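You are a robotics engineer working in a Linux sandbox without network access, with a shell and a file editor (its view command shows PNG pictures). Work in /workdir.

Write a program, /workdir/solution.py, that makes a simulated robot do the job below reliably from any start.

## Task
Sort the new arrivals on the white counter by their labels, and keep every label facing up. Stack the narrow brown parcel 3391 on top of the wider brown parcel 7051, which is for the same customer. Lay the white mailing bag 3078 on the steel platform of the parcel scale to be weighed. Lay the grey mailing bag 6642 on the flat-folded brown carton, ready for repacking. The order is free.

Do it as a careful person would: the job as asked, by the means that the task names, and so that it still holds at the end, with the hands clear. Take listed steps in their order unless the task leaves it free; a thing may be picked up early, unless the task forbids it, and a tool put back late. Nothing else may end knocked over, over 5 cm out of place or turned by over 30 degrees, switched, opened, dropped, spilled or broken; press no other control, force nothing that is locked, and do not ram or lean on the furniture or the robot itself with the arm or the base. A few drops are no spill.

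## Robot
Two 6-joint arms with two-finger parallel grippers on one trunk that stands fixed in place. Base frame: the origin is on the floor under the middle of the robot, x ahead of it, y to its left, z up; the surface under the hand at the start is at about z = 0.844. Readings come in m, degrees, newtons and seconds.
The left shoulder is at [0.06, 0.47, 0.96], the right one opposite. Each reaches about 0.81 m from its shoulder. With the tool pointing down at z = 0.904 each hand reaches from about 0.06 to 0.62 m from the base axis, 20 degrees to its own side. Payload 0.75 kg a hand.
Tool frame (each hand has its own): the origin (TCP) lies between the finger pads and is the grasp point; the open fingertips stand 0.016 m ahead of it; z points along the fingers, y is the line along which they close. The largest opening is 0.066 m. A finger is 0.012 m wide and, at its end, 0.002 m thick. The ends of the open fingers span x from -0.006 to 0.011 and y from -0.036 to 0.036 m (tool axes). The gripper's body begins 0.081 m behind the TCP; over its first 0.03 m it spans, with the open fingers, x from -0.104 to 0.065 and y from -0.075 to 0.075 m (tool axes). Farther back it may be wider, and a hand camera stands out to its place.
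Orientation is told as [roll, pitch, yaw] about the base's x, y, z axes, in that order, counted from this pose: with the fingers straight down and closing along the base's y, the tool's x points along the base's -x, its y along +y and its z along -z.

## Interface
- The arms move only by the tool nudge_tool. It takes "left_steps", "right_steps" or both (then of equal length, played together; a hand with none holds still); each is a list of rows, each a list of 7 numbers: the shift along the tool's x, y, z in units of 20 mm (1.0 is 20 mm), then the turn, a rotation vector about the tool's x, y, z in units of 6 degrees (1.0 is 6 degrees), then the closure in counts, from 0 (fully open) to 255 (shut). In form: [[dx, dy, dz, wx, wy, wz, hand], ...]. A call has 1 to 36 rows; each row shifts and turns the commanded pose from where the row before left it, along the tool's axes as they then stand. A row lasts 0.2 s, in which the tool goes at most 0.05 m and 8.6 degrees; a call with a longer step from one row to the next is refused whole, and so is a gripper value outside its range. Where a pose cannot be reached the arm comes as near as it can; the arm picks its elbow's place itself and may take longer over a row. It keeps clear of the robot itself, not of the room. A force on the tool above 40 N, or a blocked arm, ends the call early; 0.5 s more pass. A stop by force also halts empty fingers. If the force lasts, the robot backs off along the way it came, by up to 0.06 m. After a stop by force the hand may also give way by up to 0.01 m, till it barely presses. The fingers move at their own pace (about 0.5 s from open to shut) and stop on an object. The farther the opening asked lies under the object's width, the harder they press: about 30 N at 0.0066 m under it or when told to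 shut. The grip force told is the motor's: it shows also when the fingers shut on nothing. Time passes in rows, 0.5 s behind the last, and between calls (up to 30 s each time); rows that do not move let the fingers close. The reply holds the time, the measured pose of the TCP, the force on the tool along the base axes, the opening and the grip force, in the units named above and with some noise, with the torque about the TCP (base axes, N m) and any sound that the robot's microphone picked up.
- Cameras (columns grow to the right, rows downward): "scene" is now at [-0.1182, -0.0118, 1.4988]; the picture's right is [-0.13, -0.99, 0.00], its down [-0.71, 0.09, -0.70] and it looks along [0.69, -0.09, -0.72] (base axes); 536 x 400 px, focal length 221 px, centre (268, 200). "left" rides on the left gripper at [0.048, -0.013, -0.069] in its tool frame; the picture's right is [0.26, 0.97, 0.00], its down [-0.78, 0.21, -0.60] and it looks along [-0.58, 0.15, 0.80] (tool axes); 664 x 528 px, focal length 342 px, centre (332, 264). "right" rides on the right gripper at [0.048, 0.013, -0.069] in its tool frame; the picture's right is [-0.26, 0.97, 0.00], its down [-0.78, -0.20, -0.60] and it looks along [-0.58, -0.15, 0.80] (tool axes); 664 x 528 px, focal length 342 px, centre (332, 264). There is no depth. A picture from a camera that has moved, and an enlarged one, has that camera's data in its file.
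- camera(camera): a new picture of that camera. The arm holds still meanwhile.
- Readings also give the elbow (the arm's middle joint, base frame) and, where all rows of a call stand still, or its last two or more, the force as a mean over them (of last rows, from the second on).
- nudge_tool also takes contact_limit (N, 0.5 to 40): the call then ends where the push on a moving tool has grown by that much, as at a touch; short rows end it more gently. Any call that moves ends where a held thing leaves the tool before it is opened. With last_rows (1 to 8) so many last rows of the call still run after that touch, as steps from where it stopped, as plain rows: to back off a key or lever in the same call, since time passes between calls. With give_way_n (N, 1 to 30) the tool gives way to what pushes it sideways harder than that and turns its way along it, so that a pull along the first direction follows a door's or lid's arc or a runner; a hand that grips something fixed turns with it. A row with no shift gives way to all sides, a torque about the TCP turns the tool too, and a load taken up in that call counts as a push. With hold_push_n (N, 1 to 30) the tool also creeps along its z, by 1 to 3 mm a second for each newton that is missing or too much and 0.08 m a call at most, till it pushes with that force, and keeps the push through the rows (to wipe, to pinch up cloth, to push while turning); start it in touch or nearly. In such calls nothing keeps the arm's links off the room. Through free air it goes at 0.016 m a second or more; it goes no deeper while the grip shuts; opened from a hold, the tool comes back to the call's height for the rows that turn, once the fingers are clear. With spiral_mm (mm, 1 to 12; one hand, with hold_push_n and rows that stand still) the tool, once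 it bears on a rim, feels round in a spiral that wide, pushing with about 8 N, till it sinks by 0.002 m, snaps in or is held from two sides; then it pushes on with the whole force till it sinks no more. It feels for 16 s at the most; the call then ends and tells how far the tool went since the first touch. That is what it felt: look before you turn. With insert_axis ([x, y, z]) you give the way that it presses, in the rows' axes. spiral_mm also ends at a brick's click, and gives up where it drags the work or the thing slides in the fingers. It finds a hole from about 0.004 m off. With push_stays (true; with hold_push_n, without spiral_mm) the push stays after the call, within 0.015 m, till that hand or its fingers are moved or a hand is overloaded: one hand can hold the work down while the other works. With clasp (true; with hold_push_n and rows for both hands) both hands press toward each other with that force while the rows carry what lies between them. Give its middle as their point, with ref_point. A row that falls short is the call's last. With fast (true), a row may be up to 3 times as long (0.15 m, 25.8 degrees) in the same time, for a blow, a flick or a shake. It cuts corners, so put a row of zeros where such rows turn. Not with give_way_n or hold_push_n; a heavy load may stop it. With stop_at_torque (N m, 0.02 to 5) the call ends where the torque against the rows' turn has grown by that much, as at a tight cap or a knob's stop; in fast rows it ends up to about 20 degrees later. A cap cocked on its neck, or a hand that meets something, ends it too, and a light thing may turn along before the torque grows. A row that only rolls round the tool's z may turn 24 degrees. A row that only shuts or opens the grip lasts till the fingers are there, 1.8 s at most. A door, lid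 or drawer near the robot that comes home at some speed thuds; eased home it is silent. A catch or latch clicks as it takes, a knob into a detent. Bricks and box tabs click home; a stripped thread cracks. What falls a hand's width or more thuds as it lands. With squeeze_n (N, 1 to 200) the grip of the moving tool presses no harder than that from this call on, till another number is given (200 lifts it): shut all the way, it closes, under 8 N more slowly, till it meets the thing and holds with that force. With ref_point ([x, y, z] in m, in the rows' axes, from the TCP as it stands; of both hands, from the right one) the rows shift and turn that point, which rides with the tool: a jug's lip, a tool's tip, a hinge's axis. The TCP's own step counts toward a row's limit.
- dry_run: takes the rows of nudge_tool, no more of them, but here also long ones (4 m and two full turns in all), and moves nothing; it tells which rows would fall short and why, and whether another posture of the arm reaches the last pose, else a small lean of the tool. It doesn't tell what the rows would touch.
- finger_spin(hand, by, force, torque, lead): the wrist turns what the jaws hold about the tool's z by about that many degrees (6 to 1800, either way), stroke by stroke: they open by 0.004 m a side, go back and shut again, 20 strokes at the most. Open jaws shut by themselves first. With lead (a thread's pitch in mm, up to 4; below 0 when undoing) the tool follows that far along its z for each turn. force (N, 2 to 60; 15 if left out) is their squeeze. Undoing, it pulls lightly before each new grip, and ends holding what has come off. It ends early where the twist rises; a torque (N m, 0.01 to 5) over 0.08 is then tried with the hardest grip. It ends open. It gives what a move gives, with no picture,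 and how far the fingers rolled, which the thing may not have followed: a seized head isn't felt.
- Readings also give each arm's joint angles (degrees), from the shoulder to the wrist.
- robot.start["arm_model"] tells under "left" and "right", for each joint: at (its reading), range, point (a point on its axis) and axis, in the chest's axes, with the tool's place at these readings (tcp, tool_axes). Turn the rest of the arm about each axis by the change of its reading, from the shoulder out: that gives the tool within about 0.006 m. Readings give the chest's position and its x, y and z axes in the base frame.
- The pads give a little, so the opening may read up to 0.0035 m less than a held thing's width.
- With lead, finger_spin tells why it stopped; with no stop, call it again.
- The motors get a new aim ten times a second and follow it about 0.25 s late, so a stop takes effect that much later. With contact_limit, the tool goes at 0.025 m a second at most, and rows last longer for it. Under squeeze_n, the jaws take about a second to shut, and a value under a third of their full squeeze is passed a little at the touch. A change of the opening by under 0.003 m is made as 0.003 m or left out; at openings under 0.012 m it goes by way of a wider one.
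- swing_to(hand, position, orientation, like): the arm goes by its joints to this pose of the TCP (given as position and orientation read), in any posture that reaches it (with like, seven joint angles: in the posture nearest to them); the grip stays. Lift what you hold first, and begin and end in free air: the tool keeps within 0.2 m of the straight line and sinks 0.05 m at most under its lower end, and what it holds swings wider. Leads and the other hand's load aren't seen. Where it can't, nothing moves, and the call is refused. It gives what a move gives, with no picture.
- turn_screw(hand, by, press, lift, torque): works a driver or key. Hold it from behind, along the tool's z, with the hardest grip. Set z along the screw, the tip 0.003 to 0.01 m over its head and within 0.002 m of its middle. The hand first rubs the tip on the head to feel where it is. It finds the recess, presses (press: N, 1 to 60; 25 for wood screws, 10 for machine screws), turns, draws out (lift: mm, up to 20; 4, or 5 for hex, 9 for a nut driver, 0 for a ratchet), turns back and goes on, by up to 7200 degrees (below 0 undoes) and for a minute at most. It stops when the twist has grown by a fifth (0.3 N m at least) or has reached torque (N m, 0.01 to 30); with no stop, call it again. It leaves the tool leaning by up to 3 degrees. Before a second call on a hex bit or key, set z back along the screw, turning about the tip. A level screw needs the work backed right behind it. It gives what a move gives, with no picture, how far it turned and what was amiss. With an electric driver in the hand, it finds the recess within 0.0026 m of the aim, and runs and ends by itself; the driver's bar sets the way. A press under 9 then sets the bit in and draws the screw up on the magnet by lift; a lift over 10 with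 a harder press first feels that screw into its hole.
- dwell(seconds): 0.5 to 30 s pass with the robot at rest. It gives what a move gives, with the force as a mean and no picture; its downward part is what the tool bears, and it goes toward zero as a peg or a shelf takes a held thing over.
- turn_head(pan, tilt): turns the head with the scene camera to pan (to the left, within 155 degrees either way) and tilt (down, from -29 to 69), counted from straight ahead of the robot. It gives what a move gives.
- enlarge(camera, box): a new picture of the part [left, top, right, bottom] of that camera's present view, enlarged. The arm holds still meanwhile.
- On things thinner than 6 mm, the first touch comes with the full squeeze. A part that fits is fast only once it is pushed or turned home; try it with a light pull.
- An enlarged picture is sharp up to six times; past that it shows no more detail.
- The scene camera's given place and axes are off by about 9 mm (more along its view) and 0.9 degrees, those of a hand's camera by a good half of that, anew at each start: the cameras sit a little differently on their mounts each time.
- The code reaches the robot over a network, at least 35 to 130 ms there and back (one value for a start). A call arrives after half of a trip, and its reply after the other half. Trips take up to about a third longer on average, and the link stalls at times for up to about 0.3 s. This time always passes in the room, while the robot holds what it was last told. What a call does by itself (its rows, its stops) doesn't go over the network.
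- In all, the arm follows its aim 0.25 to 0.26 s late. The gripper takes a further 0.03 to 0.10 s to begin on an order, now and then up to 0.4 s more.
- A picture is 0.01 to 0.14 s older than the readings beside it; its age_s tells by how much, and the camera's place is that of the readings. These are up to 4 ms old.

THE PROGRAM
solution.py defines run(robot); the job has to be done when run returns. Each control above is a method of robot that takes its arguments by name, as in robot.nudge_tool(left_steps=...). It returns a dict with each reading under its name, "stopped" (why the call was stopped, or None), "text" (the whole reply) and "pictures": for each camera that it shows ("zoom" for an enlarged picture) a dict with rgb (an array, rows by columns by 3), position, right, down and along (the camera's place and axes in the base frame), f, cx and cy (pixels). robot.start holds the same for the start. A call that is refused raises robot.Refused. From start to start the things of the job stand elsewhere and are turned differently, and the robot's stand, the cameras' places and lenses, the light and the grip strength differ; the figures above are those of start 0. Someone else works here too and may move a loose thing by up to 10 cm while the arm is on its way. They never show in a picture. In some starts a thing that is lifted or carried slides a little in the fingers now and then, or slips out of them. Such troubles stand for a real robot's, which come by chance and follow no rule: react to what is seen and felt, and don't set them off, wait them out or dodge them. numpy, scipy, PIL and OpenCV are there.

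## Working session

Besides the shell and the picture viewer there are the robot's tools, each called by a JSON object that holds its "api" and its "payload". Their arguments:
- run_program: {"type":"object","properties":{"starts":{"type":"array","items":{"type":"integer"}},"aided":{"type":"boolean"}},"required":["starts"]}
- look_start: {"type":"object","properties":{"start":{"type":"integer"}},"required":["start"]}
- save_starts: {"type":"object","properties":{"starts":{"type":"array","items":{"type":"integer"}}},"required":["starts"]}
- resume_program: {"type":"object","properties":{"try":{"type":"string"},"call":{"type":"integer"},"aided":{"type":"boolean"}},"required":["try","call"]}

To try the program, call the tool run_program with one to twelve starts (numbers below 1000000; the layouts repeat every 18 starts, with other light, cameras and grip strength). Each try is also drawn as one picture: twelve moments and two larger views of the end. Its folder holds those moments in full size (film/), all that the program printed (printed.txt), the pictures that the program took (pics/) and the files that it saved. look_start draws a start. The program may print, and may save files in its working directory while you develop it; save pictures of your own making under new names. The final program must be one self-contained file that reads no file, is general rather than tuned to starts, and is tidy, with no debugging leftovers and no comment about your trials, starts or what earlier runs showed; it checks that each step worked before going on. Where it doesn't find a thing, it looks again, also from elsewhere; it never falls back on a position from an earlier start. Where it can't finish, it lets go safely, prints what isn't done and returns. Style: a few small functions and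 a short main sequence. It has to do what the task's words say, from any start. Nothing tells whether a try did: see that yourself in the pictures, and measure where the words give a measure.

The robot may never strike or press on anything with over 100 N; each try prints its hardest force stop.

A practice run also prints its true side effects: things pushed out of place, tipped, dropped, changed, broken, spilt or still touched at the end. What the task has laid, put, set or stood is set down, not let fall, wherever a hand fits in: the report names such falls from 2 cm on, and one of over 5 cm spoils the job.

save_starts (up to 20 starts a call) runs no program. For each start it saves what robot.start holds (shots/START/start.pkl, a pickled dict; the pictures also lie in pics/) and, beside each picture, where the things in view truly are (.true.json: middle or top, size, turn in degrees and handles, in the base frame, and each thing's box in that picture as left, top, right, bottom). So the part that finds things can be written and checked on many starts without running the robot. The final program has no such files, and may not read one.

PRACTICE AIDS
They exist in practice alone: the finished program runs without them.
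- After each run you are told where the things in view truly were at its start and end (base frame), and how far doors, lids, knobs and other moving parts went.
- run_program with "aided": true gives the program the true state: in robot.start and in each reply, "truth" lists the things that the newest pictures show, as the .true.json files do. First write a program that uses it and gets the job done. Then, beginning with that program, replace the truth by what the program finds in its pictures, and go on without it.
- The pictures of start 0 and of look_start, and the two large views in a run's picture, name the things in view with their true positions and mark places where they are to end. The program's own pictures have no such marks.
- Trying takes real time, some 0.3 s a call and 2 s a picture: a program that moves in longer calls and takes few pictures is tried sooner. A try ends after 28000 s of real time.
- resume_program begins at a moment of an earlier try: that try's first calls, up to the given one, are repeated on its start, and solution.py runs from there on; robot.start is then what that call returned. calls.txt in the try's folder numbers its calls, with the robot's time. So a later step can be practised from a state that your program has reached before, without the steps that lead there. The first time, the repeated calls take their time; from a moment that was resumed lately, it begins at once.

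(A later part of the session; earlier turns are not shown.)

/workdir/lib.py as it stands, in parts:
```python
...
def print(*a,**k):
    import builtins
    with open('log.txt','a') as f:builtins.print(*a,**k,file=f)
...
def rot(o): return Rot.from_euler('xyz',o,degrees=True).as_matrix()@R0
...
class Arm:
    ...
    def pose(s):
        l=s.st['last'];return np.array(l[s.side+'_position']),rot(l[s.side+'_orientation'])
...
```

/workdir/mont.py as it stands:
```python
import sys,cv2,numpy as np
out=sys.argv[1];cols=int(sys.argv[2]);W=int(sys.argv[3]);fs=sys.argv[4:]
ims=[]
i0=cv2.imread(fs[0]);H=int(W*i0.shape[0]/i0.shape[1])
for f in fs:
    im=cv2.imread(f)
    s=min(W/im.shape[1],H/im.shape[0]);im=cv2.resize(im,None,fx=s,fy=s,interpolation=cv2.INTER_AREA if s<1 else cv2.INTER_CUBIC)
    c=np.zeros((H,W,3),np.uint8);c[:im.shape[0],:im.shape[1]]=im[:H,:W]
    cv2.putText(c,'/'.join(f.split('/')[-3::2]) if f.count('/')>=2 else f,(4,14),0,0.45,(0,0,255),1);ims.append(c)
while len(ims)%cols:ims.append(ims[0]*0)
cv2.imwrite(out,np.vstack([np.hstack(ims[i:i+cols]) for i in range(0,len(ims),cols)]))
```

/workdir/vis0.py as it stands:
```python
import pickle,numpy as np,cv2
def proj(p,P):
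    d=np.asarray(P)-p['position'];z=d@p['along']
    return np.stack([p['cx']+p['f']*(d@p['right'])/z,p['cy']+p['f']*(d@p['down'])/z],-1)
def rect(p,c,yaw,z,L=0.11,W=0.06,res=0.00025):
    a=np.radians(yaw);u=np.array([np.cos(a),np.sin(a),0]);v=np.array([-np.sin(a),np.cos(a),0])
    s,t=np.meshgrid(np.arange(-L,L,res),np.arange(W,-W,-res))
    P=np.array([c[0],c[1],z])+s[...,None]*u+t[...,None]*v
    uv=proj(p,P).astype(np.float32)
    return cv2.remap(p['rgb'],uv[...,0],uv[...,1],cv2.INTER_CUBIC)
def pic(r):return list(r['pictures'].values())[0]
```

View /workdir/v/a.png

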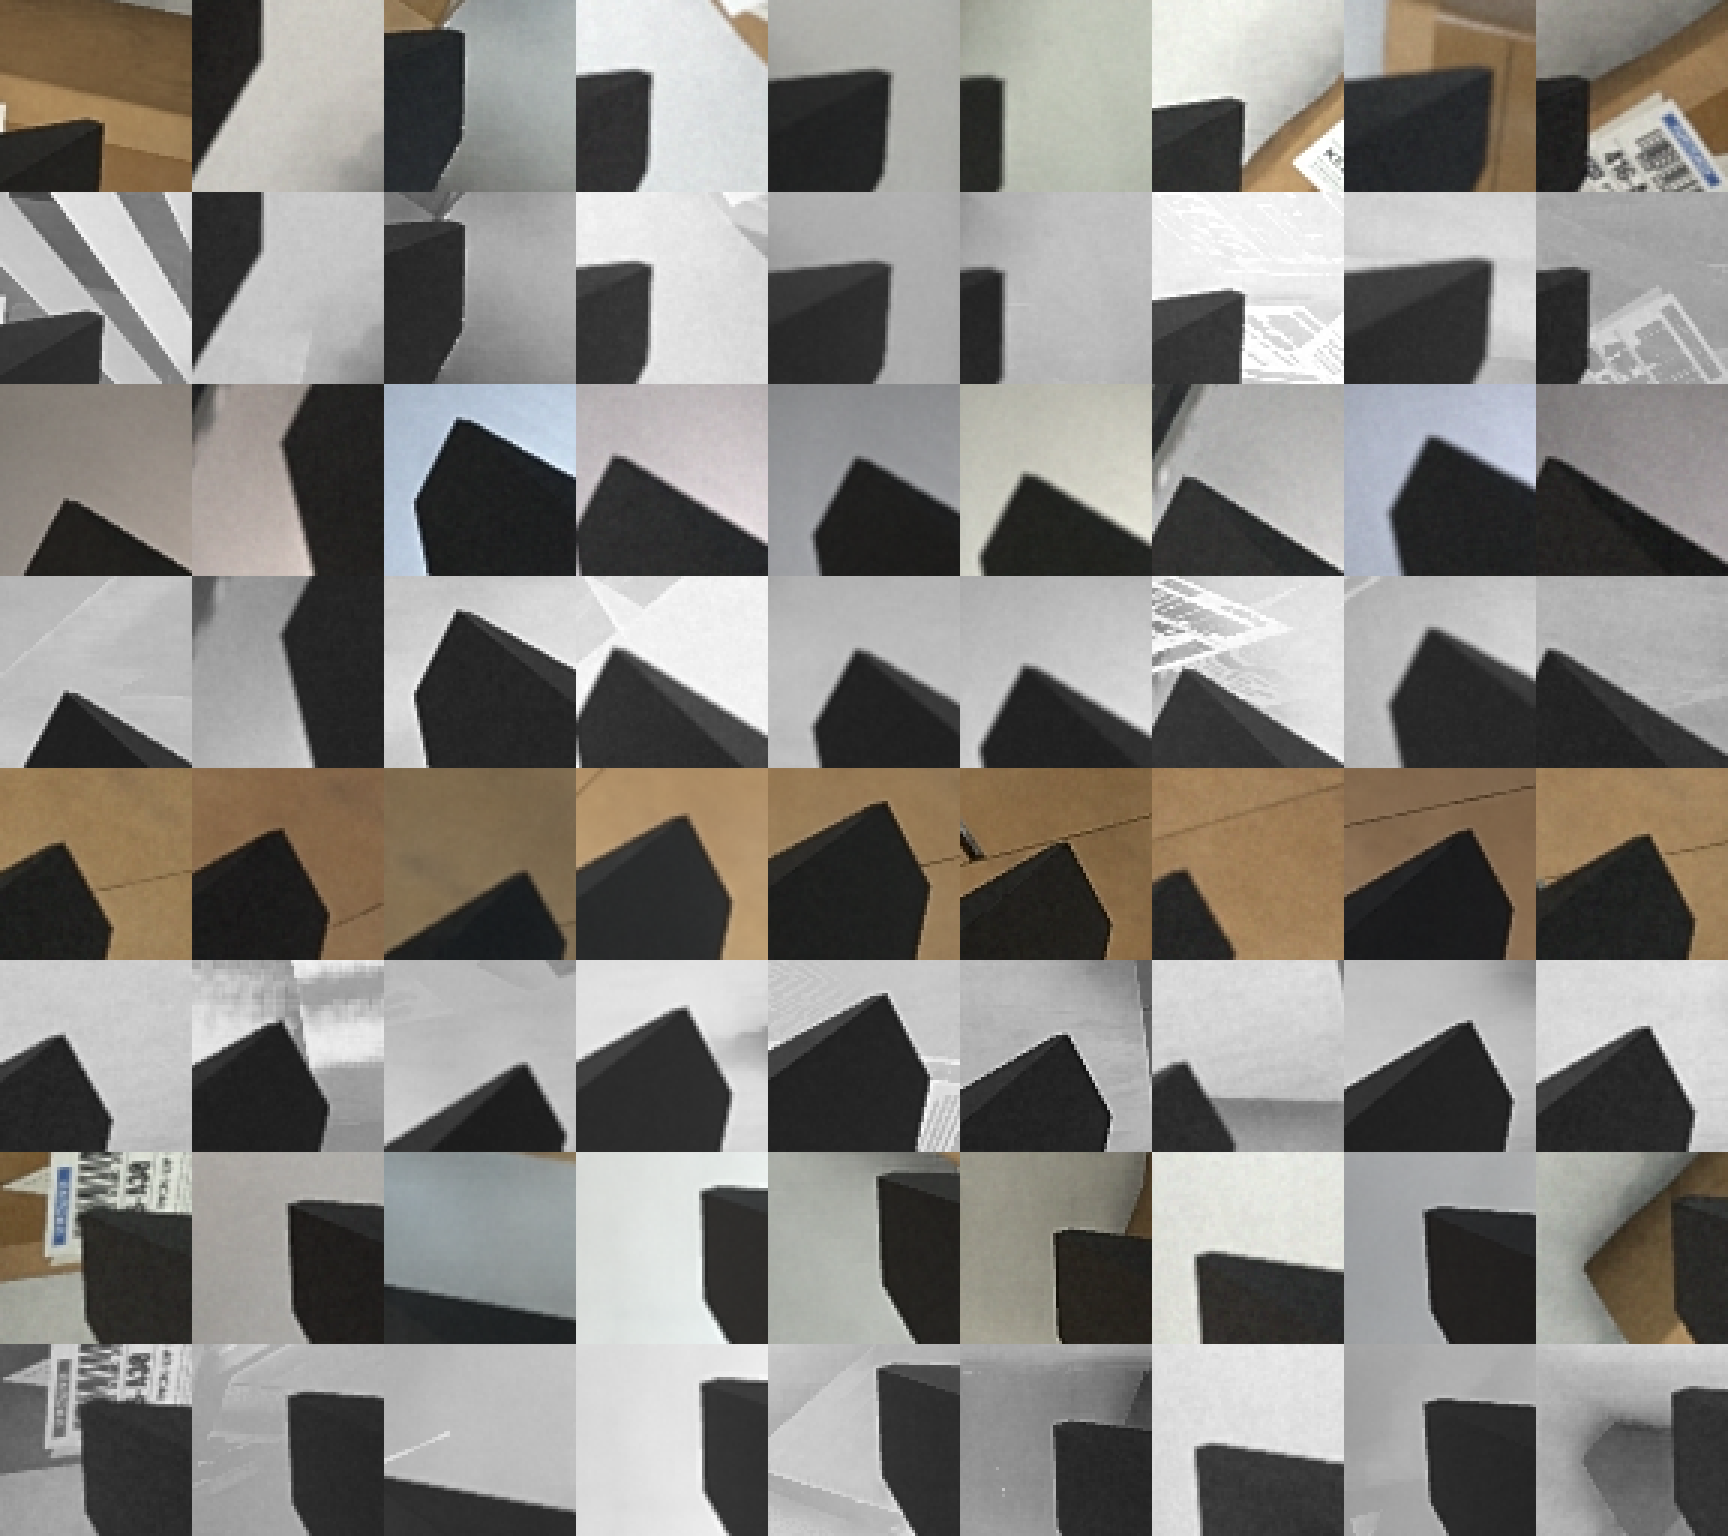

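```bash
cd /workdir && cat > vision.py <<'E'
from collections import namedtuple

import cv2
import numpy as np
from scipy.optimize import differential_evolution
from scipy.spatial.transform import Rotation

UP = np.array([0.0, 0.0, 1.0])
COUNTER = 0.844

# Length, width, height; and the label's length, width, place on the top and turn.
Box = namedtuple("Box", "size label")
NARROW = Box((0.164, 0.0595, 0.074), ((0.0877, 0.0506), (0.0146, 0.0004), -2.9))
WIDE = Box((0.199, 0.139, 0.094), ((0.13, 0.075), (-0.004, 0.021), -1.5))
CARTON = Box((0.36, 0.26, 0.006), None)


def turned(*angles):
    """Rotation matrices from roll, pitch and yaw in degrees."""
    return Rotation.from_euler("xyz", np.stack(angles, axis=-1), degrees=True).as_matrix()


def stitch(tiles, f=900.0, size=(1600, 780)):
    """Join enlarged parts of one camera's view into one sharp picture."""
    cx, cy = size[0] / 2, size[1] / 2
    rgb = np.zeros((size[1], size[0], 3), np.uint8)
    for tile in tiles:
        k = f / tile["f"]
        warp = np.array([[k, 0, cx - k * tile["cx"]], [0, k, cy - k * tile["cy"]]])
        cv2.warpAffine(tile["rgb"], warp, size, dst=rgb, borderMode=cv2.BORDER_TRANSPARENT)
    return dict(tiles[0], rgb=rgb, f=f, cx=cx, cy=cy)


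class View:
    """A picture with its geometry; shift corrects the camera's given place."""

    def __init__(self, picture, shift=0.0):
        self.eye = np.array(picture["position"]) + shift
        self.axes = np.array([picture["right"], picture["down"], picture["along"]])
        self.f, self.centre = picture["f"], np.array([picture["cx"], picture["cy"]])
        self.rgb = cv2.GaussianBlur(picture["rgb"].astype(np.float32), (0, 0), 0.8) + 15
        self.grey = self.rgb.mean(axis=2)
        self.warmth = np.log(self.rgb[..., 0] / self.rgb[..., 2])
        bright = self.grey > np.percentile(self.grey, 60)
        self.warmth -= np.percentile(self.warmth[bright], 35)
        black = (self.grey < 0.38 * np.percentile(self.grey, 90)) & (self.warmth < 0.2)
        black = cv2.morphologyEx(black.astype(np.uint8), cv2.MORPH_OPEN, np.ones((13, 13)))
        self.warmth[cv2.dilate(black, np.ones((5, 5))) > 0] = np.nan

    def pixel(self, points):
        local = (points - self.eye) @ self.axes.T
        return self.centre + self.f * local[..., :2] / np.maximum(local[..., 2:], 1e-3)

    def ray(self, pixel):
        return np.append((pixel - self.centre) / self.f, 1.0) @ self.axes

    def at_height(self, pixel, z):
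        ray = self.ray(pixel)
        return self.eye + ray * (z - self.eye[2]) / ray[2]

    def read(self, layer, points):
        """The layer's values where a table of points shows; NaN out of view."""
        where = self.pixel(points).astype(np.float32)
        return cv2.remap(layer, where, None, cv2.INTER_LINEAR, borderValue=(np.nan,) * 4)


def outline(size, middle=(0.0, 0.0), turn=0.0):
    """Points round a level rectangle, and the outward direction at each."""
    points, outward = [], []
    for axis, count in ((0, 4), (1, 8)):
        for sign in (-1, 1):
            for along in (np.arange(count) + 0.5) / count - 0.5:
                points.append(np.roll([sign / 2, along], axis) * size[:2])
                outward.append(np.roll([sign, 0.0], axis))
    flat = turned(0.0, 0.0, turn)[:, :2].T
    return np.array(points) @ flat + [*middle, 0.0], np.array(outward) @ flat


def likeness(view, box, poses, gaps):
    """How well the box shows at each pose (middle of the top, roll, pitch, yaw), up to 1.

    It is browner inside its silhouette than outside, and browner round its label than on it.
    """
    axes = turned(*poses[:, 3:].T).transpose(0, 2, 1)
    points, outward = (part @ axes for part in outline(box.size))
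    points += poses[:, None, :3]
    side_shows = ((view.eye - points) * outward).sum(axis=2, keepdims=True) > 0
    points -= side_shows * box.size[2] * axes[:, None, 2]
    if box.label:
        rim, away = (part @ axes for part in outline(*box.label))
        points = np.hstack([points, rim + poses[:, None, :3]])
        outward = np.hstack([outward, -away])
    total = 0.0
    for gap in gaps:
        step = view.read(view.warmth, points - gap * outward) - view.read(view.warmth, points + gap * outward)
        total += np.tanh(np.nan_to_num(step) / 0.2).mean(axis=1)
    return total / len(gaps)


def fit(view, box, guess, spread, grain, samples=4000):
    """The pose within guess +- spread at which the box shows best, and its likeness."""
    guess, spread = np.array(guess, float), np.array(spread, float)

    def misfit(offsets, gaps=(grain, 3 * grain, 8 * grain)):
        return -likeness(view, box, guess + spread * offsets.T, gaps)

    offsets = np.random.default_rng(0).uniform(-1, 1, (samples, 6))
    coarse = np.concatenate([misfit(part.T, [8 * grain]) for part in np.split(offsets, samples // 2000)])
    best = differential_evolution(misfit, [(-1, 1)] * 6, init=offsets[np.argsort(coarse)[:60]], seed=0,
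                                  strategy="randtobest1bin", recombination=0.9, maxiter=120, tol=0.001,
                                  vectorized=True, updating="deferred", polish=False)
    return guess + spread * best.x, -best.fun


def find_box(view, box, base=COUNTER, middle=(0.52, 0.0), spread=(0.3, 0.5)):
    top = base + box.size[2]
    return fit(view, box, [*middle, top, 0, 0, 0], [*spread, 0.02, 0, 0, 200], 0.0015, 60000)
E
cat > tv.py <<'E'
import pickle,time,sys
from vision import *
from vis0 import pic
def draw(im,view,box,pose,col=(0,255,0)):
    R=turned(*pose[3:])
    def poly(size,mid=(0,0),turn=0,dz=0):
        c=np.array([[-1,-1,0],[1,-1,0],[1,1,0],[-1,1,0]])*[size[0]/2,size[1]/2,0]@turned(0.,0.,turn).T+[*mid,dz]
        c=np.vstack([np.linspace(c[i],c[(i+1)%4],20) for i in range(4)])
        P=c@R.T+pose[:3];ok=(P-view.eye)@view.axes[2]>0.02
        for a,b,o in zip(view.pixel(P)[:-1],view.pixel(P)[1:],ok[1:]&ok[:-1]):
            if o:cv2.line(im,tuple(np.int32(a*16)),tuple(np.int32(b*16)),col,1,cv2.LINE_AA,4)
    poly(box.size)
    if box.label:poly(*box.label)
def wrap(a,per=360):return (a+per/2)%per-per/2
if __name__=='__main__':
  for k in range(9):
    D=pickle.load(open(f'runs/008_start{k}/data.pkl','rb'))
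    s=stitch([pic(D['tile%d'%i]) for i in range(6)]);v=View(s);T=D['scene']['truth']
    n,w=sorted([o for o in T if o['name']=='parcel'],key=lambda o:o['size'][0]);c=[o for o in T if 'carton' in o['name']][0]
    im=s['rgb'][...,::-1].copy();out=''
    t=time.time()
    for box,o in((NARROW,n),(WIDE,w),(CARTON,c)):
        p,sc=find_box(v,box);draw(im,v,box,p)
        out+=f" | {np.round((p[:3]-[*o['centre'][:2],o['foot_top_z'][1]])*1000)} {wrap(p[5]-o['yaw']-90,360 if box.label else 180):5.1f} {sc:.2f}"
    print(k,out,round(time.time()-t,1));cv2.imwrite(f'v/s{k}.png',im)
E
python3 tv.py; python3 - <<'E'
import pickle,numpy as np,cv2,json
from vis0 import *
for k in range(9):
    D=pickle.load(open(f'runs/008_start{k}/data.pkl','rb'))
    for j in('left','right'):cv2.imwrite(f'v/b{k}_{j}.png',pic(D['bag'+j])['rgb'][...,::-1])
    cv2.imwrite(f'v/b{k}_s.png',pic(D['end'])['rgb'][...,::-1])
E
python3 mont.py v/m.png 3 480 v/b0_left.png v/b0_right.png v/b0_s.png v/b1_left.png v/b1_right.png v/b1_s.png v/b7_left.png v/b7_right.png v/b7_s.png
```

```text
0  | [  3.  -8. -21.]  -0.7 0.82 | [  1. -12. -18.]  -1.0 0.59 | [ -6. -12. -20.]  88.9 0.94 1.4
1  | [ 5.  3. -6.]  -0.1 0.79 | [-2.  3.  4.]   0.4 0.67 | [-7.  0.  7.]  89.9 0.97 1.3
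2  | [  4. -15. -21.]   0.6 0.79 | [  5. -17. -21.]   0.2 0.64 | [  2. -19. -19.] -89.5 0.94 1.3
3  | [ 17.  -6. -21.]   0.7 0.78 | [ 17.  -3. -21.]   1.3 0.71 | [ 19.  -4. -20.] -89.6 0.92 1.3
4  | [22. 16. -6.]  -0.5 0.77 | [14. 18.  5.]   0.1 0.55 | [17. 15. -3.]  89.9 0.96 1.3
5  | [  9.  -3. -17.]  -0.9 0.80 | [  6.  -9. -11.]  -0.1 0.71 | [ -3.  -7. -12.]  88.7 0.96 1.4
6  | [ 28. -10.  -4.]  -0.3 0.77 | [ 22. -13.   5.]   0.2 0.65 | [ 18. -13.   3.]  89.8 0.96 1.4
7  | [  4. -10.   4.]   1.2 0.81 | [ 4. -8.  8.]   1.5 0.67 | [  0. -13.  20.] -89.0 0.94 1.3
8  | [ -2. -14.  -8.]   1.1 0.77 | [ -8. -14.  -3.]   0.8 0.67 | [ -9. -16.   1.] -89.7 0.95 1.6
```

View /workdir/v/m.png

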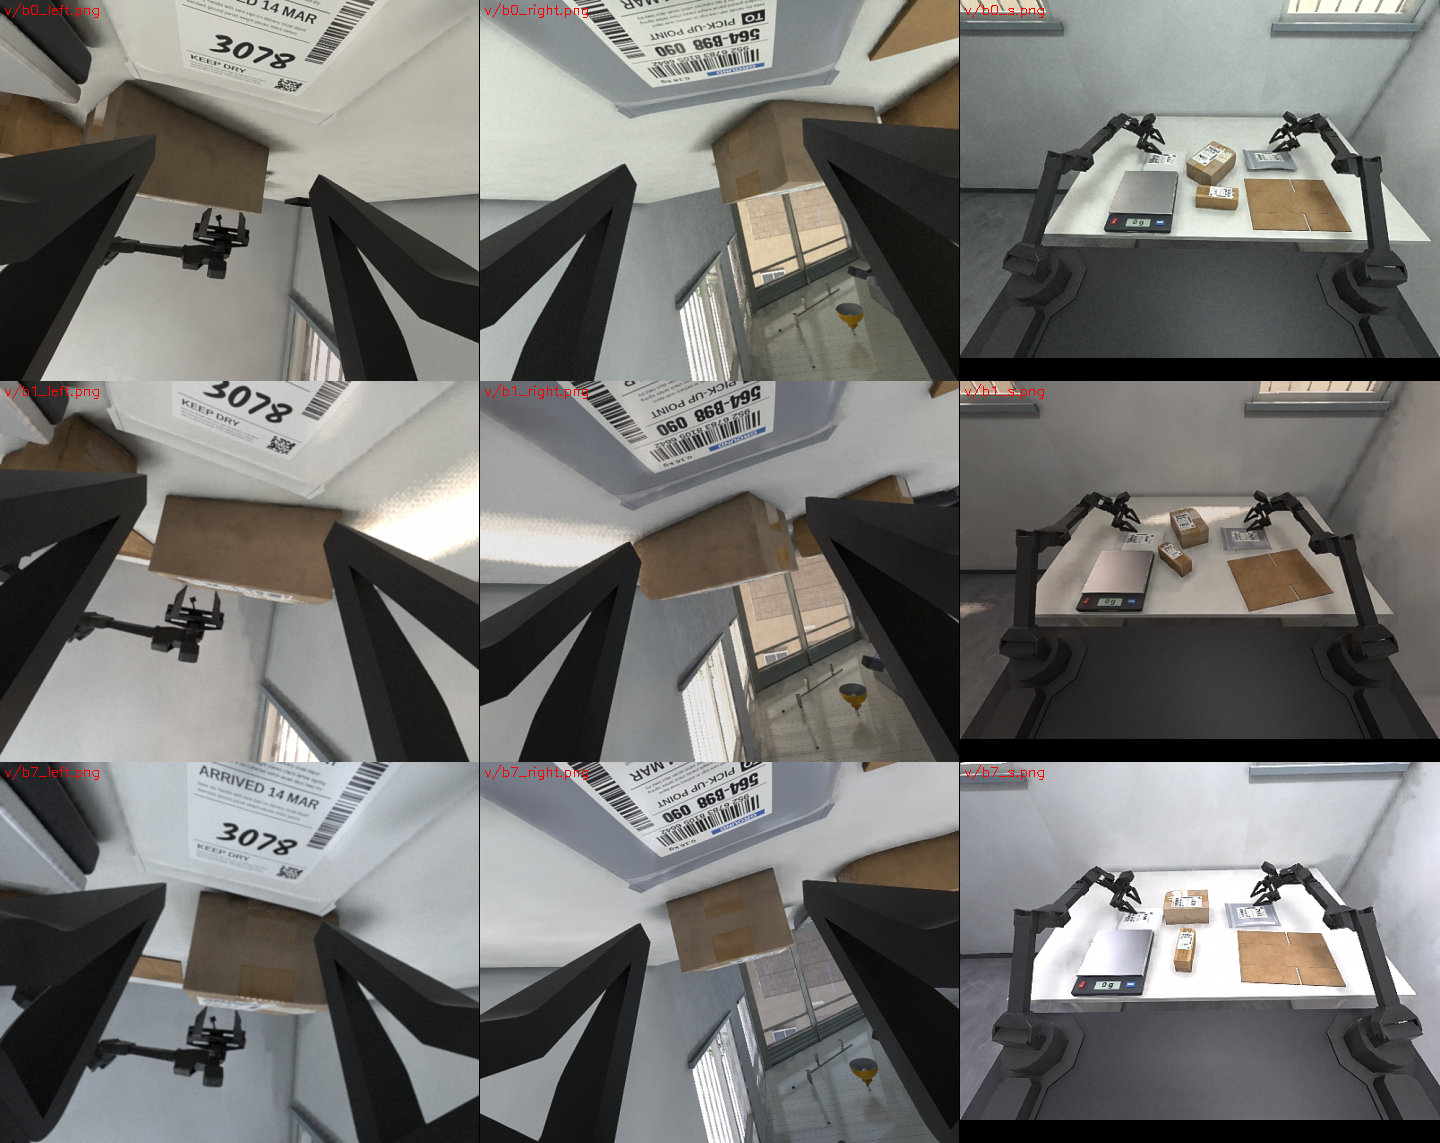

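```bash
cd /workdir && cat > t2.py <<'E'
from tv import *
for k in range(9):
    D=pickle.load(open(f'runs/008_start{k}/data.pkl','rb'))
    s=stitch([pic(D['tile%d'%i]) for i in range(6)]);v=View(s);T=D['scene']['truth']
    n,w=sorted([o for o in T if o['name']=='parcel'],key=lambda o:o['size'][0]);c=[o for o in T if 'carton' in o['name']][0]
    for zs in(0,0.06):
      out=''
      for box,o in((NARROW,n),(WIDE,w),(CARTON,c)):
        g=[*o['centre'][:2],o['foot_top_z'][1],0,0,o['yaw']+(90 if box.label else 0)]
        p,sc=fit(v,box,g,[.06,.06,zs,0,0,5],0.0015)
        out+=f" | {np.round((p[:3]-g[:3])*1000)} {p[5]-g[5]:5.1f} {sc:.2f}"
      print(k,round(pic(D['scene'])['f']),zs,out)
E
python3 t2.py
cat >> vision.py <<'E'


def seen_grasp_point(picture, brightest, axes, position):
    """Where the TCP lies as the hand's camera tells it, from the corners of the open fingertips."""
    view = View(picture)
    grey = cv2.GaussianBlur(brightest, (0, 0), 1.0)
    rays = []
    for sign in (-1, 1):
        corner = position + axes @ (FINGERTIP * [1, sign, 1])
        expected = view.pixel(corner)
        pointing = view.pixel(corner + axes @ [0.001, -0.0005 * sign, 0.0003]) - expected
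        origin = np.round(expected).astype(int) - 70
        patch = grey[origin[1]:origin[1] + 140, origin[0]:origin[0] + 140]
        dark, light = np.percentile(patch, [3, 70])
        finger = np.argwhere(patch < 0.6 * dark + 0.4 * light)[:, ::-1]
        rays.append(view.ray(origin + finger[np.argmax(finger @ pointing)]))
    depths = np.linalg.lstsq(np.column_stack([-rays[0], rays[1]]), 2 * FINGERTIP[1] * axes[:, 1], rcond=None)[0]
    return view.eye + depths @ rays / 2 - axes @ (FINGERTIP * [1, 0, 1])
FINGERTIP=np.array([0.006,0.034,0.016])
E
cat > t3.py <<'E'
from tv import *
from lib import rot
for k in range(9):
    D=pickle.load(open(f'runs/008_start{k}/data.pkl','rb'));s=D['start'];side=D['plan'][1]
    c=s['pictures'][side];p=np.array(s[side+'_position']);R=rot(s[side+'_orientation'])
    ims=[c['rgb']]+[pic(D['p%d'%j])['rgb'] for j in range(3)]
    m=np.max([i.mean(2) for i in ims],0).astype(np.float32)
    e=R.T@(seen_grasp_point(c,m,R,p)-p);e1=R.T@(seen_grasp_point(c,ims[0].mean(2),R,p)-p)
    print(k,side,D['plan'][3],np.round(e*1000,1),np.round(e1*1000,1))
    for j in range(3):
        T=D['scene']['truth'];o=min([o for o in T if o['name']=='parcel'],key=lambda o:o['size'][0])
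        c=pic(D['p%d'%j]);Rt=np.array([c['right'],c['down'],c['along']]).T@np.array([s['pictures'][side][a] for a in('right','down','along')])@R
        v=View(c,-Rt@e);g=[*o['centre'][:2],0.919,0,0,o['yaw']+90];t=time.time()
        q,sc=fit(v,NARROW,g,[.03,.03,.02,7,7,10],[0.0008,0.0005,0.0004][j],20000)
        print('    ',np.round((q-g)*[1000,1000,1000,1,1,1],1),round(sc,2),round(time.time()-t,1))
        im=c['rgb'][...,::-1].copy();draw(im,v,NARROW,q);cv2.imwrite(f'v/h{k}_{j}.png',im)
E
python3 t3.py; python3 mont.py v/m.png 4 440 v/h0_1.png v/h0_2.png v/h2_1.png v/h2_2.png v/h3_1.png v/h3_2.png v/h4_1.png v/h4_2.png v/h6_1.png v/h6_2.png v/h7_1.png v/h7_2.png v/h8_1.png v/h8_2.png v/h1_1.png v/h1_2.png
```

```text
0 221 0  | [-14.  -4.   0.]  -0.8 0.73 | [-20. -10.   0.]  -0.9 0.53 | [-16.   4.   0.]  -0.9 0.65
0 221 0.06  | [  4.  -8. -22.]  -0.7 0.82 | [  1. -12. -18.]  -1.1 0.59 | [ -5. -12. -21.]  -1.1 0.94
1 211 0  | [-1.  2.  0.]  -0.1 0.79 | [2. 3. 0.]   0.5 0.67 | [-1. -5.  0.]  -0.0 0.91
1 211 0.06  | [ 4.  3. -5.]  -0.2 0.79 | [-1.  3.  4.]   0.4 0.67 | [-7.  0.  7.]  -0.0 0.97
2 252 0  | [-11. -10.   0.]   0.9 0.69 | [-19. -15.   0.]   2.4 0.54 | [-17.  -7.   0.]   0.7 0.65
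2 252 0.06  | [  8. -16. -26.]   0.5 0.80 | [  6. -17. -22.]   0.3 0.64 | [  3. -19. -19.]   0.5 0.94
3 254 0  | [ -0. -10.   0.]   0.7 0.69 | [-12.  -8.   0.]   2.0 0.60 | [-5.  7.  0.]   0.2 0.61
3 254 0.06  | [ 25.  -4. -33.]   0.6 0.81 | [ 23.  -2. -25.]   1.3 0.71 | [ 23.  -6. -26.]   0.4 0.96
4 253 0  | [16. 17.  0.]  -0.7 0.76 | [20. 17.  0.]  -0.0 0.55 | [16. 17.  0.]  -0.0 0.94
4 253 0.06  | [22. 16. -6.]  -0.5 0.77 | [14. 18.  5.]   0.2 0.55 | [18. 15. -3.]  -0.1 0.96
5 277 0  | [-4. -5.  0.]  -0.7 0.76 | [ -9. -12.   0.]  -0.4 0.68 | [-12.  -4.   0.]  -1.1 0.79
5 277 0.06  | [  8.  -3. -16.]  -1.0 0.80 | [  6.  -9. -11.]   0.0 0.71 | [ -3.  -7. -12.]  -1.3 0.96
6 278 0  | [ 25. -11.   0.]  -0.2 0.76 | [ 28. -12.   0.]   0.5 0.65 | [ 20. -15.   0.]  -0.2 0.96
6 278 0.06  | [ 28. -10.  -4.]  -0.3 0.77 | [ 24. -13.   4.]   0.2 0.65 | [ 18. -13.   3.]  -0.2 0.96
7 229 0  | [  7. -10.   0.]   1.1 0.80 | [15. -9.  0.]   1.9 0.65 | [ 13. -18.   0.]   0.6 0.65
7 229 0.06  | [  5. -10.   3.]   1.2 0.81 | [ 3. -8.  9.]   1.4 0.67 | [ -2. -12.  22.]   0.9 0.94
8 260 0  | [ -9. -14.   0.]   1.1 0.76 | [-12. -14.   0.]   0.6 0.66 | [ -8. -16.   0.]   0.3 0.95
8 260 0.06  | [ -2. -14.  -8.]   1.0 0.77 | [ -6. -14.  -4.]   0.7 0.67 | [ -9. -16.   1.]   0.3 0.95
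0 left 45 [ 5.2 -5.  -5.3] [-5.   7.8 17.9]
     [ -4.6 -10.9  11.6  -3.8   2.6   7.8] 0.19 0.2
     [  2.  -12.2   4.6  -6.9   0.5   5.5] 0.42 0.2
     [  4.7 -13.    3.8  -4.9  -4.1   4.2] 0.47 0.2
1 right 50 [3.6 0.9 0.3] [-10.5 -16.4  31.2]
     [ 25.5  13.9 -11.2   6.9   5.1   4.8] 0.13 0.2
     [-1.1  0.8  5.6  4.3  1.6  0.5] 0.44 0.2
     [-2.7  1.1  4.8 -0.1 -0.4 -0.3] 0.49 0.2
2 right 25 [-9.9 -5.5 17. ] [-20.8 -15.7  34.1]
     [-9.7 -1.3  4.1 -4.7 -5.8 -2.6] 0.44 0.2
     [-1.4 -1.9  1.4 -3.3 -4.3 -3.3] 0.52 0.2
     [ 2.  -5.1  2.3 -6.9 -2.2 -3.8] 0.61 0.2
3 left 40 [ 7.4 -4.   4. ] [-27.6   6.3 137. ]
     [-11.3 -21.2  17.3  -5.2  -4.3   1.1] 0.27 0.3
     [ -8.7 -16.8  16.1  -5.    0.1   1.1] 0.45 0.3
     [ -5.4 -11.9  16.1  -5.7   3.5   2.2] 0.43 0.3
4 right 30 [4.2 2.8 3.8] [ 8.7 -0.4  9.9]
     [ 5.7  8.1  1.   1.4 -2.4  0.3] 0.41 0.2
     [ 2.7  4.8  0.5 -0.5 -2.3  0.3] 0.54 0.2
     [ 1.9  4.2  0.6 -0.2 -1.1  0.8] 0.6 0.2
5 left 35 [ 12.2 -10.9 -14.5] [11.2 -7.5 -8.6]
     [25.5  8.4 -4.2 -1.7 -3.9 -0.3] 0.36 0.2
     [27.6  6.1 -3.4 -2.6 -3.2  0.8] 0.58 0.2
     [ 0.8 -1.4  9.1  6.9 -7.   6.2] 0.2 0.3
6 left 40 [ 7.4 -3.9  5.1] [-0.5 11.8 59.3]
     [20.2  6.1  2.1 -1.2 -5.7 -1.4] 0.31 0.2
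     [20.9  4.   2.  -5.3 -4.1  0. ] 0.54 0.2
     [19.9  2.7  3.2 -4.6 -2.4  0.3] 0.59 0.2
7 left 50 [-0.7  1.8  9.5] [-22.4   5.8 121.2]
     [ 29.9  29.4 -19.4  -5.    5.3   7.6] 0.06 0.3
     [-3.5  4.7 -8.5 -3.4  5.   5.5] 0.36 0.2
     [-1.7 11.2 -8.4 -5.3  3.1  5.2] 0.5 0.2
8 left 50 [-2.8 -6.3  6.2] [13.3  9.2 17. ]
     [ 7.5  0.2 -4.5 -2.9 -1.8  0.5] 0.13 0.2
     [ 5.2 -2.5 -2.9 -4.2 -2.5  0.2] 0.43 0.2
     [ 3.  -2.7 -1.5 -1.7 -1.8  0.6] 0.53 0.2
```

View /workdir/v/m.png

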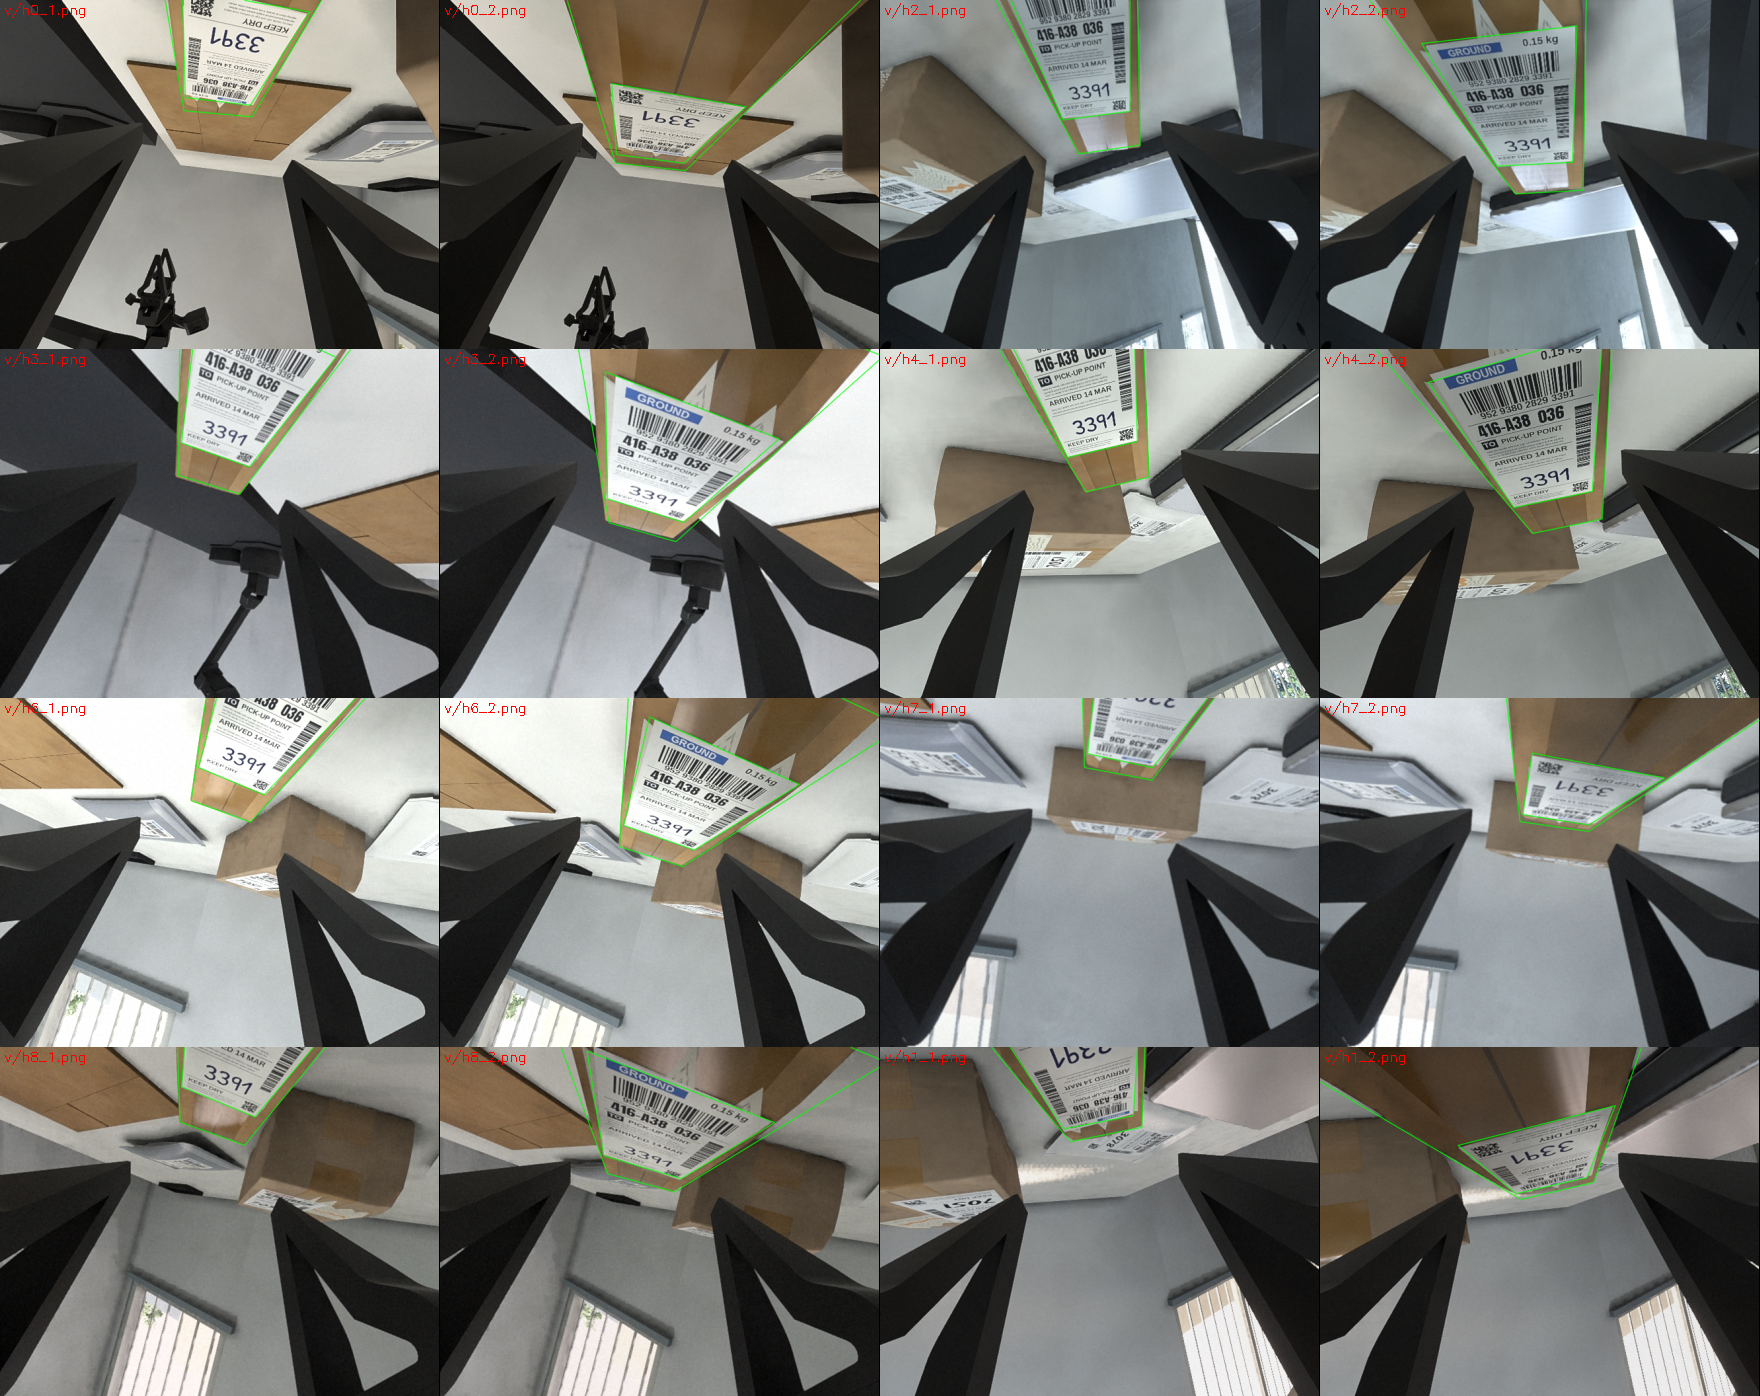

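```bash
cd /workdir && cat > t4.py <<'E'
from tv import *
from lib import rot
rows=[]
for k in range(9):
    D=pickle.load(open(f'runs/008_start{k}/data.pkl','rb'));s=D['start'];side=D['plan'][1]
    c=s['pictures'][side];p=np.array(s[side+'_position']);R=rot(s[side+'_orientation'])
    ims=[c['rgb']]+[pic(D['p%d'%j])['rgb'] for j in range(3)]
    m=np.max([i.mean(2) for i in ims],0).astype(np.float32)
    view=View(c);grey=cv2.GaussianBlur(m,(0,0),1.);row=[];pts=[]
    for sign in(-1,1):
        corner = p + R @ (FINGERTIP * [1, sign, 1])
        expected = view.pixel(corner)
        pointing = view.pixel(corner + R @ [0.001, -0.0005 * sign, 0.0003]) - expected
        origin = np.round(expected).astype(int) - 70
        patch = grey[origin[1]:origin[1] + 140, origin[0]:origin[0] + 140]
        dark, light = np.percentile(patch, [3, 70])
        finger = np.argwhere(patch < 0.6 * dark + 0.4 * light)[:, ::-1]
        q=finger[np.argmax(finger @ pointing)];pts.append((expected.round(),origin+q))
        im=np.dstack([patch]*3).astype(np.uint8);cv2.circle(im,tuple(map(int,q)),3,(0,0,255));row.append(im)
    rows.append(np.vstack(row));print(k,side,*pts[0],*pts[1],np.round(np.array([c['right'],c['down'],c['along']])@R,3).ravel())
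cv2.imwrite('v/a.png',np.hstack(rows))
E
python3 t4.py
```

```text
0 left [214. 178.] [193 142] [452. 235.] [442 242] [ 0.256  0.967  0.    -0.775  0.206 -0.597 -0.578  0.153  0.802]
1 right [210. 234.] [208 223] [451. 176.] [453 161] [-0.256  0.967 -0.003 -0.776 -0.207 -0.596 -0.577 -0.151  0.803]
2 right [204. 233.] [219 236] [462. 171.] [427 184] [-0.256  0.967  0.001 -0.777 -0.205 -0.595 -0.575 -0.153  0.804]
3 left [214. 179.] [217 112] [452. 236.] [432 229] [ 0.255  0.967  0.    -0.775  0.205 -0.597 -0.578  0.152  0.802]
4 right [211. 234.] [217 214] [451. 177.] [457 153] [-0.255  0.967 -0.001 -0.776 -0.206 -0.597 -0.577 -0.151  0.803]
5 left [212. 178.] [145 114] [451. 235.] [440 234] [ 0.257  0.967 -0.    -0.776  0.206 -0.597 -0.577  0.153  0.802]
6 left [214. 179.] [211 181] [452. 236.] [447 166] [ 0.256  0.967  0.    -0.776  0.206 -0.596 -0.577  0.153  0.803]
7 left [213. 177.] [229 169] [452. 235.] [448 221] [ 0.255  0.967  0.002 -0.775  0.206 -0.597 -0.578  0.151  0.802]
8 left [212. 179.] [195 173] [450. 235.] [422 228] [ 0.256  0.967 -0.    -0.776  0.205 -0.597 -0.577  0.153  0.803]
```

View /workdir/v/a.png

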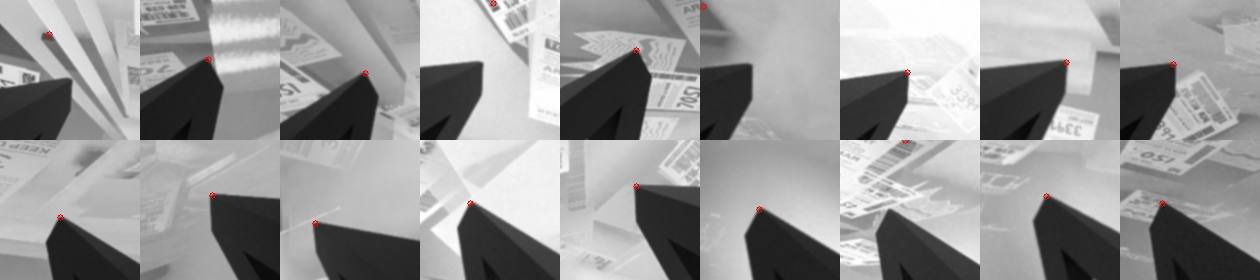

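```bash
cd /workdir && python3 - <<'E'
import numpy as np
A=np.array([[0.256,0.967,0],[-0.776,0.206,-0.597],[-0.578,0.153,0.802]]);c=np.array([0.048,-0.013,-0.069])
# planes through camera and the finger's top edge, for both fingers
N=[]
for sg,d in((-1,(-1,0.16)),(1,(0.865,0.5))):
    l=A@(np.array([0.006,sg*0.034,0.016])-c);r=l/l[2];n=np.cross(r,[*d,0])@A;N.append(n*[1,sg,1])
e=np.cross(*N);print(e/np.linalg.norm(e))
s=open('vision.py').read();i=s.index('def seen_grasp_point')
s=s[:i]+'''FINGERTIP = np.array([[0.006, 0.034, 0.016], [-0.004, 0.034, 0.016], [0.0, 0.046, 0.0], [0.009, 0.044, -0.002]])


def seen_grasp_point(picture, brightest, axes, position):
    """Where the TCP lies as the hand's camera tells it, from the corners of the open fingertips."""
    view = View(picture)
    grey = np.log(np.clip(brightest, 45, 120).astype(np.float32))
    rays = []
    for sign in (-1, 1):
        outline = view.pixel(position + (FINGERTIP * [1, sign, 1]) @ axes.T)
        wedge = np.full((41, 41), 255, np.uint8)
        corners = np.int32(16 * (outline - outline[0] + 20))
        cv2.fillConvexPoly(wedge, cv2.convexHull(corners), 0, cv2.LINE_AA, 4)
        left, top = np.int32(outline[0]) - 90
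        match = cv2.matchTemplate(grey[top:top + 180, left:left + 180], np.float32(wedge), cv2.TM_CCOEFF)
        rays.append(view.ray(np.add(cv2.minMaxLoc(match)[3], (left + 20, top + 20))))
        DBG.append((np.add(cv2.minMaxLoc(match)[3], (left + 20, top + 20)),wedge,outline))
    depths = np.linalg.lstsq(np.column_stack([-rays[0], rays[1]]), 2 * FINGERTIP[0, 1] * axes[:, 1], rcond=None)[0]
    return view.eye + depths @ rays / 2 - axes @ (FINGERTIP[0] * [1, 0, 1])
DBG=[]
'''
open('vision.py','w').write(s)
E
cat > t4.py <<'E'
from tv import *
from lib import rot
rows=[]
for k in range(9):
    D=pickle.load(open(f'runs/008_start{k}/data.pkl','rb'));s=D['start'];side=D['plan'][1]
    c=s['pictures'][side];p=np.array(s[side+'_position']);R=rot(s[side+'_orientation'])
    ims=[c['rgb']]+[pic(D['p%d'%j])['rgb'] for j in range(3)]
    m=np.max([i.mean(2) for i in ims],0).astype(np.float32)
    DBG.clear();e=R.T@(seen_grasp_point(c,m,R,p)-p);row=[]
    for q,w,o in DBG:
        im=cv2.resize(np.dstack([m[q[1]-24:q[1]+24,q[0]-24:q[0]+24]]*3).astype(np.uint8),None,fx=4,fy=4,interpolation=cv2.INTER_NEAREST)
        cv2.polylines(im,[cv2.convexHull(np.int32((o-o[0]+24.5)*4))],True,(0,0,255));row.append(im)
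    rows.append(np.vstack(row));print(k,side,np.round(e*1000,1),[d[0] for d in DBG])
cv2.imwrite('v/a.png',np.hstack(rows))
E
python3 t4.py
```

```text
[-0.23916945 -0.26665     0.93364648]
0 left [-4.6 -0.2  3. ] [array([215, 189]), array([442, 242])]
1 right [4.1 0.6 0.1] [array([206, 222]), array([452, 160])]
2 right [-9.8 -5.7 16.5] [array([218, 236]), array([427, 185])]
3 left [-2.  -3.9  5.1] [array([205, 173]), array([432, 231])]
4 right [3.6 2.5 3.9] [array([217, 215]), array([456, 156])]
5 left [ 1.2 -4.1 -2.2] [array([193, 172]), array([441, 234])]
6 left [-5.4 -2.3  7.1] [array([211, 185]), array([431, 236])]
7 left [-0.9  1.8  8.4] [array([228, 172]), array([449, 222])]
8 left [-2.7 -6.   6.2] [array([196, 173]), array([423, 228])]
```

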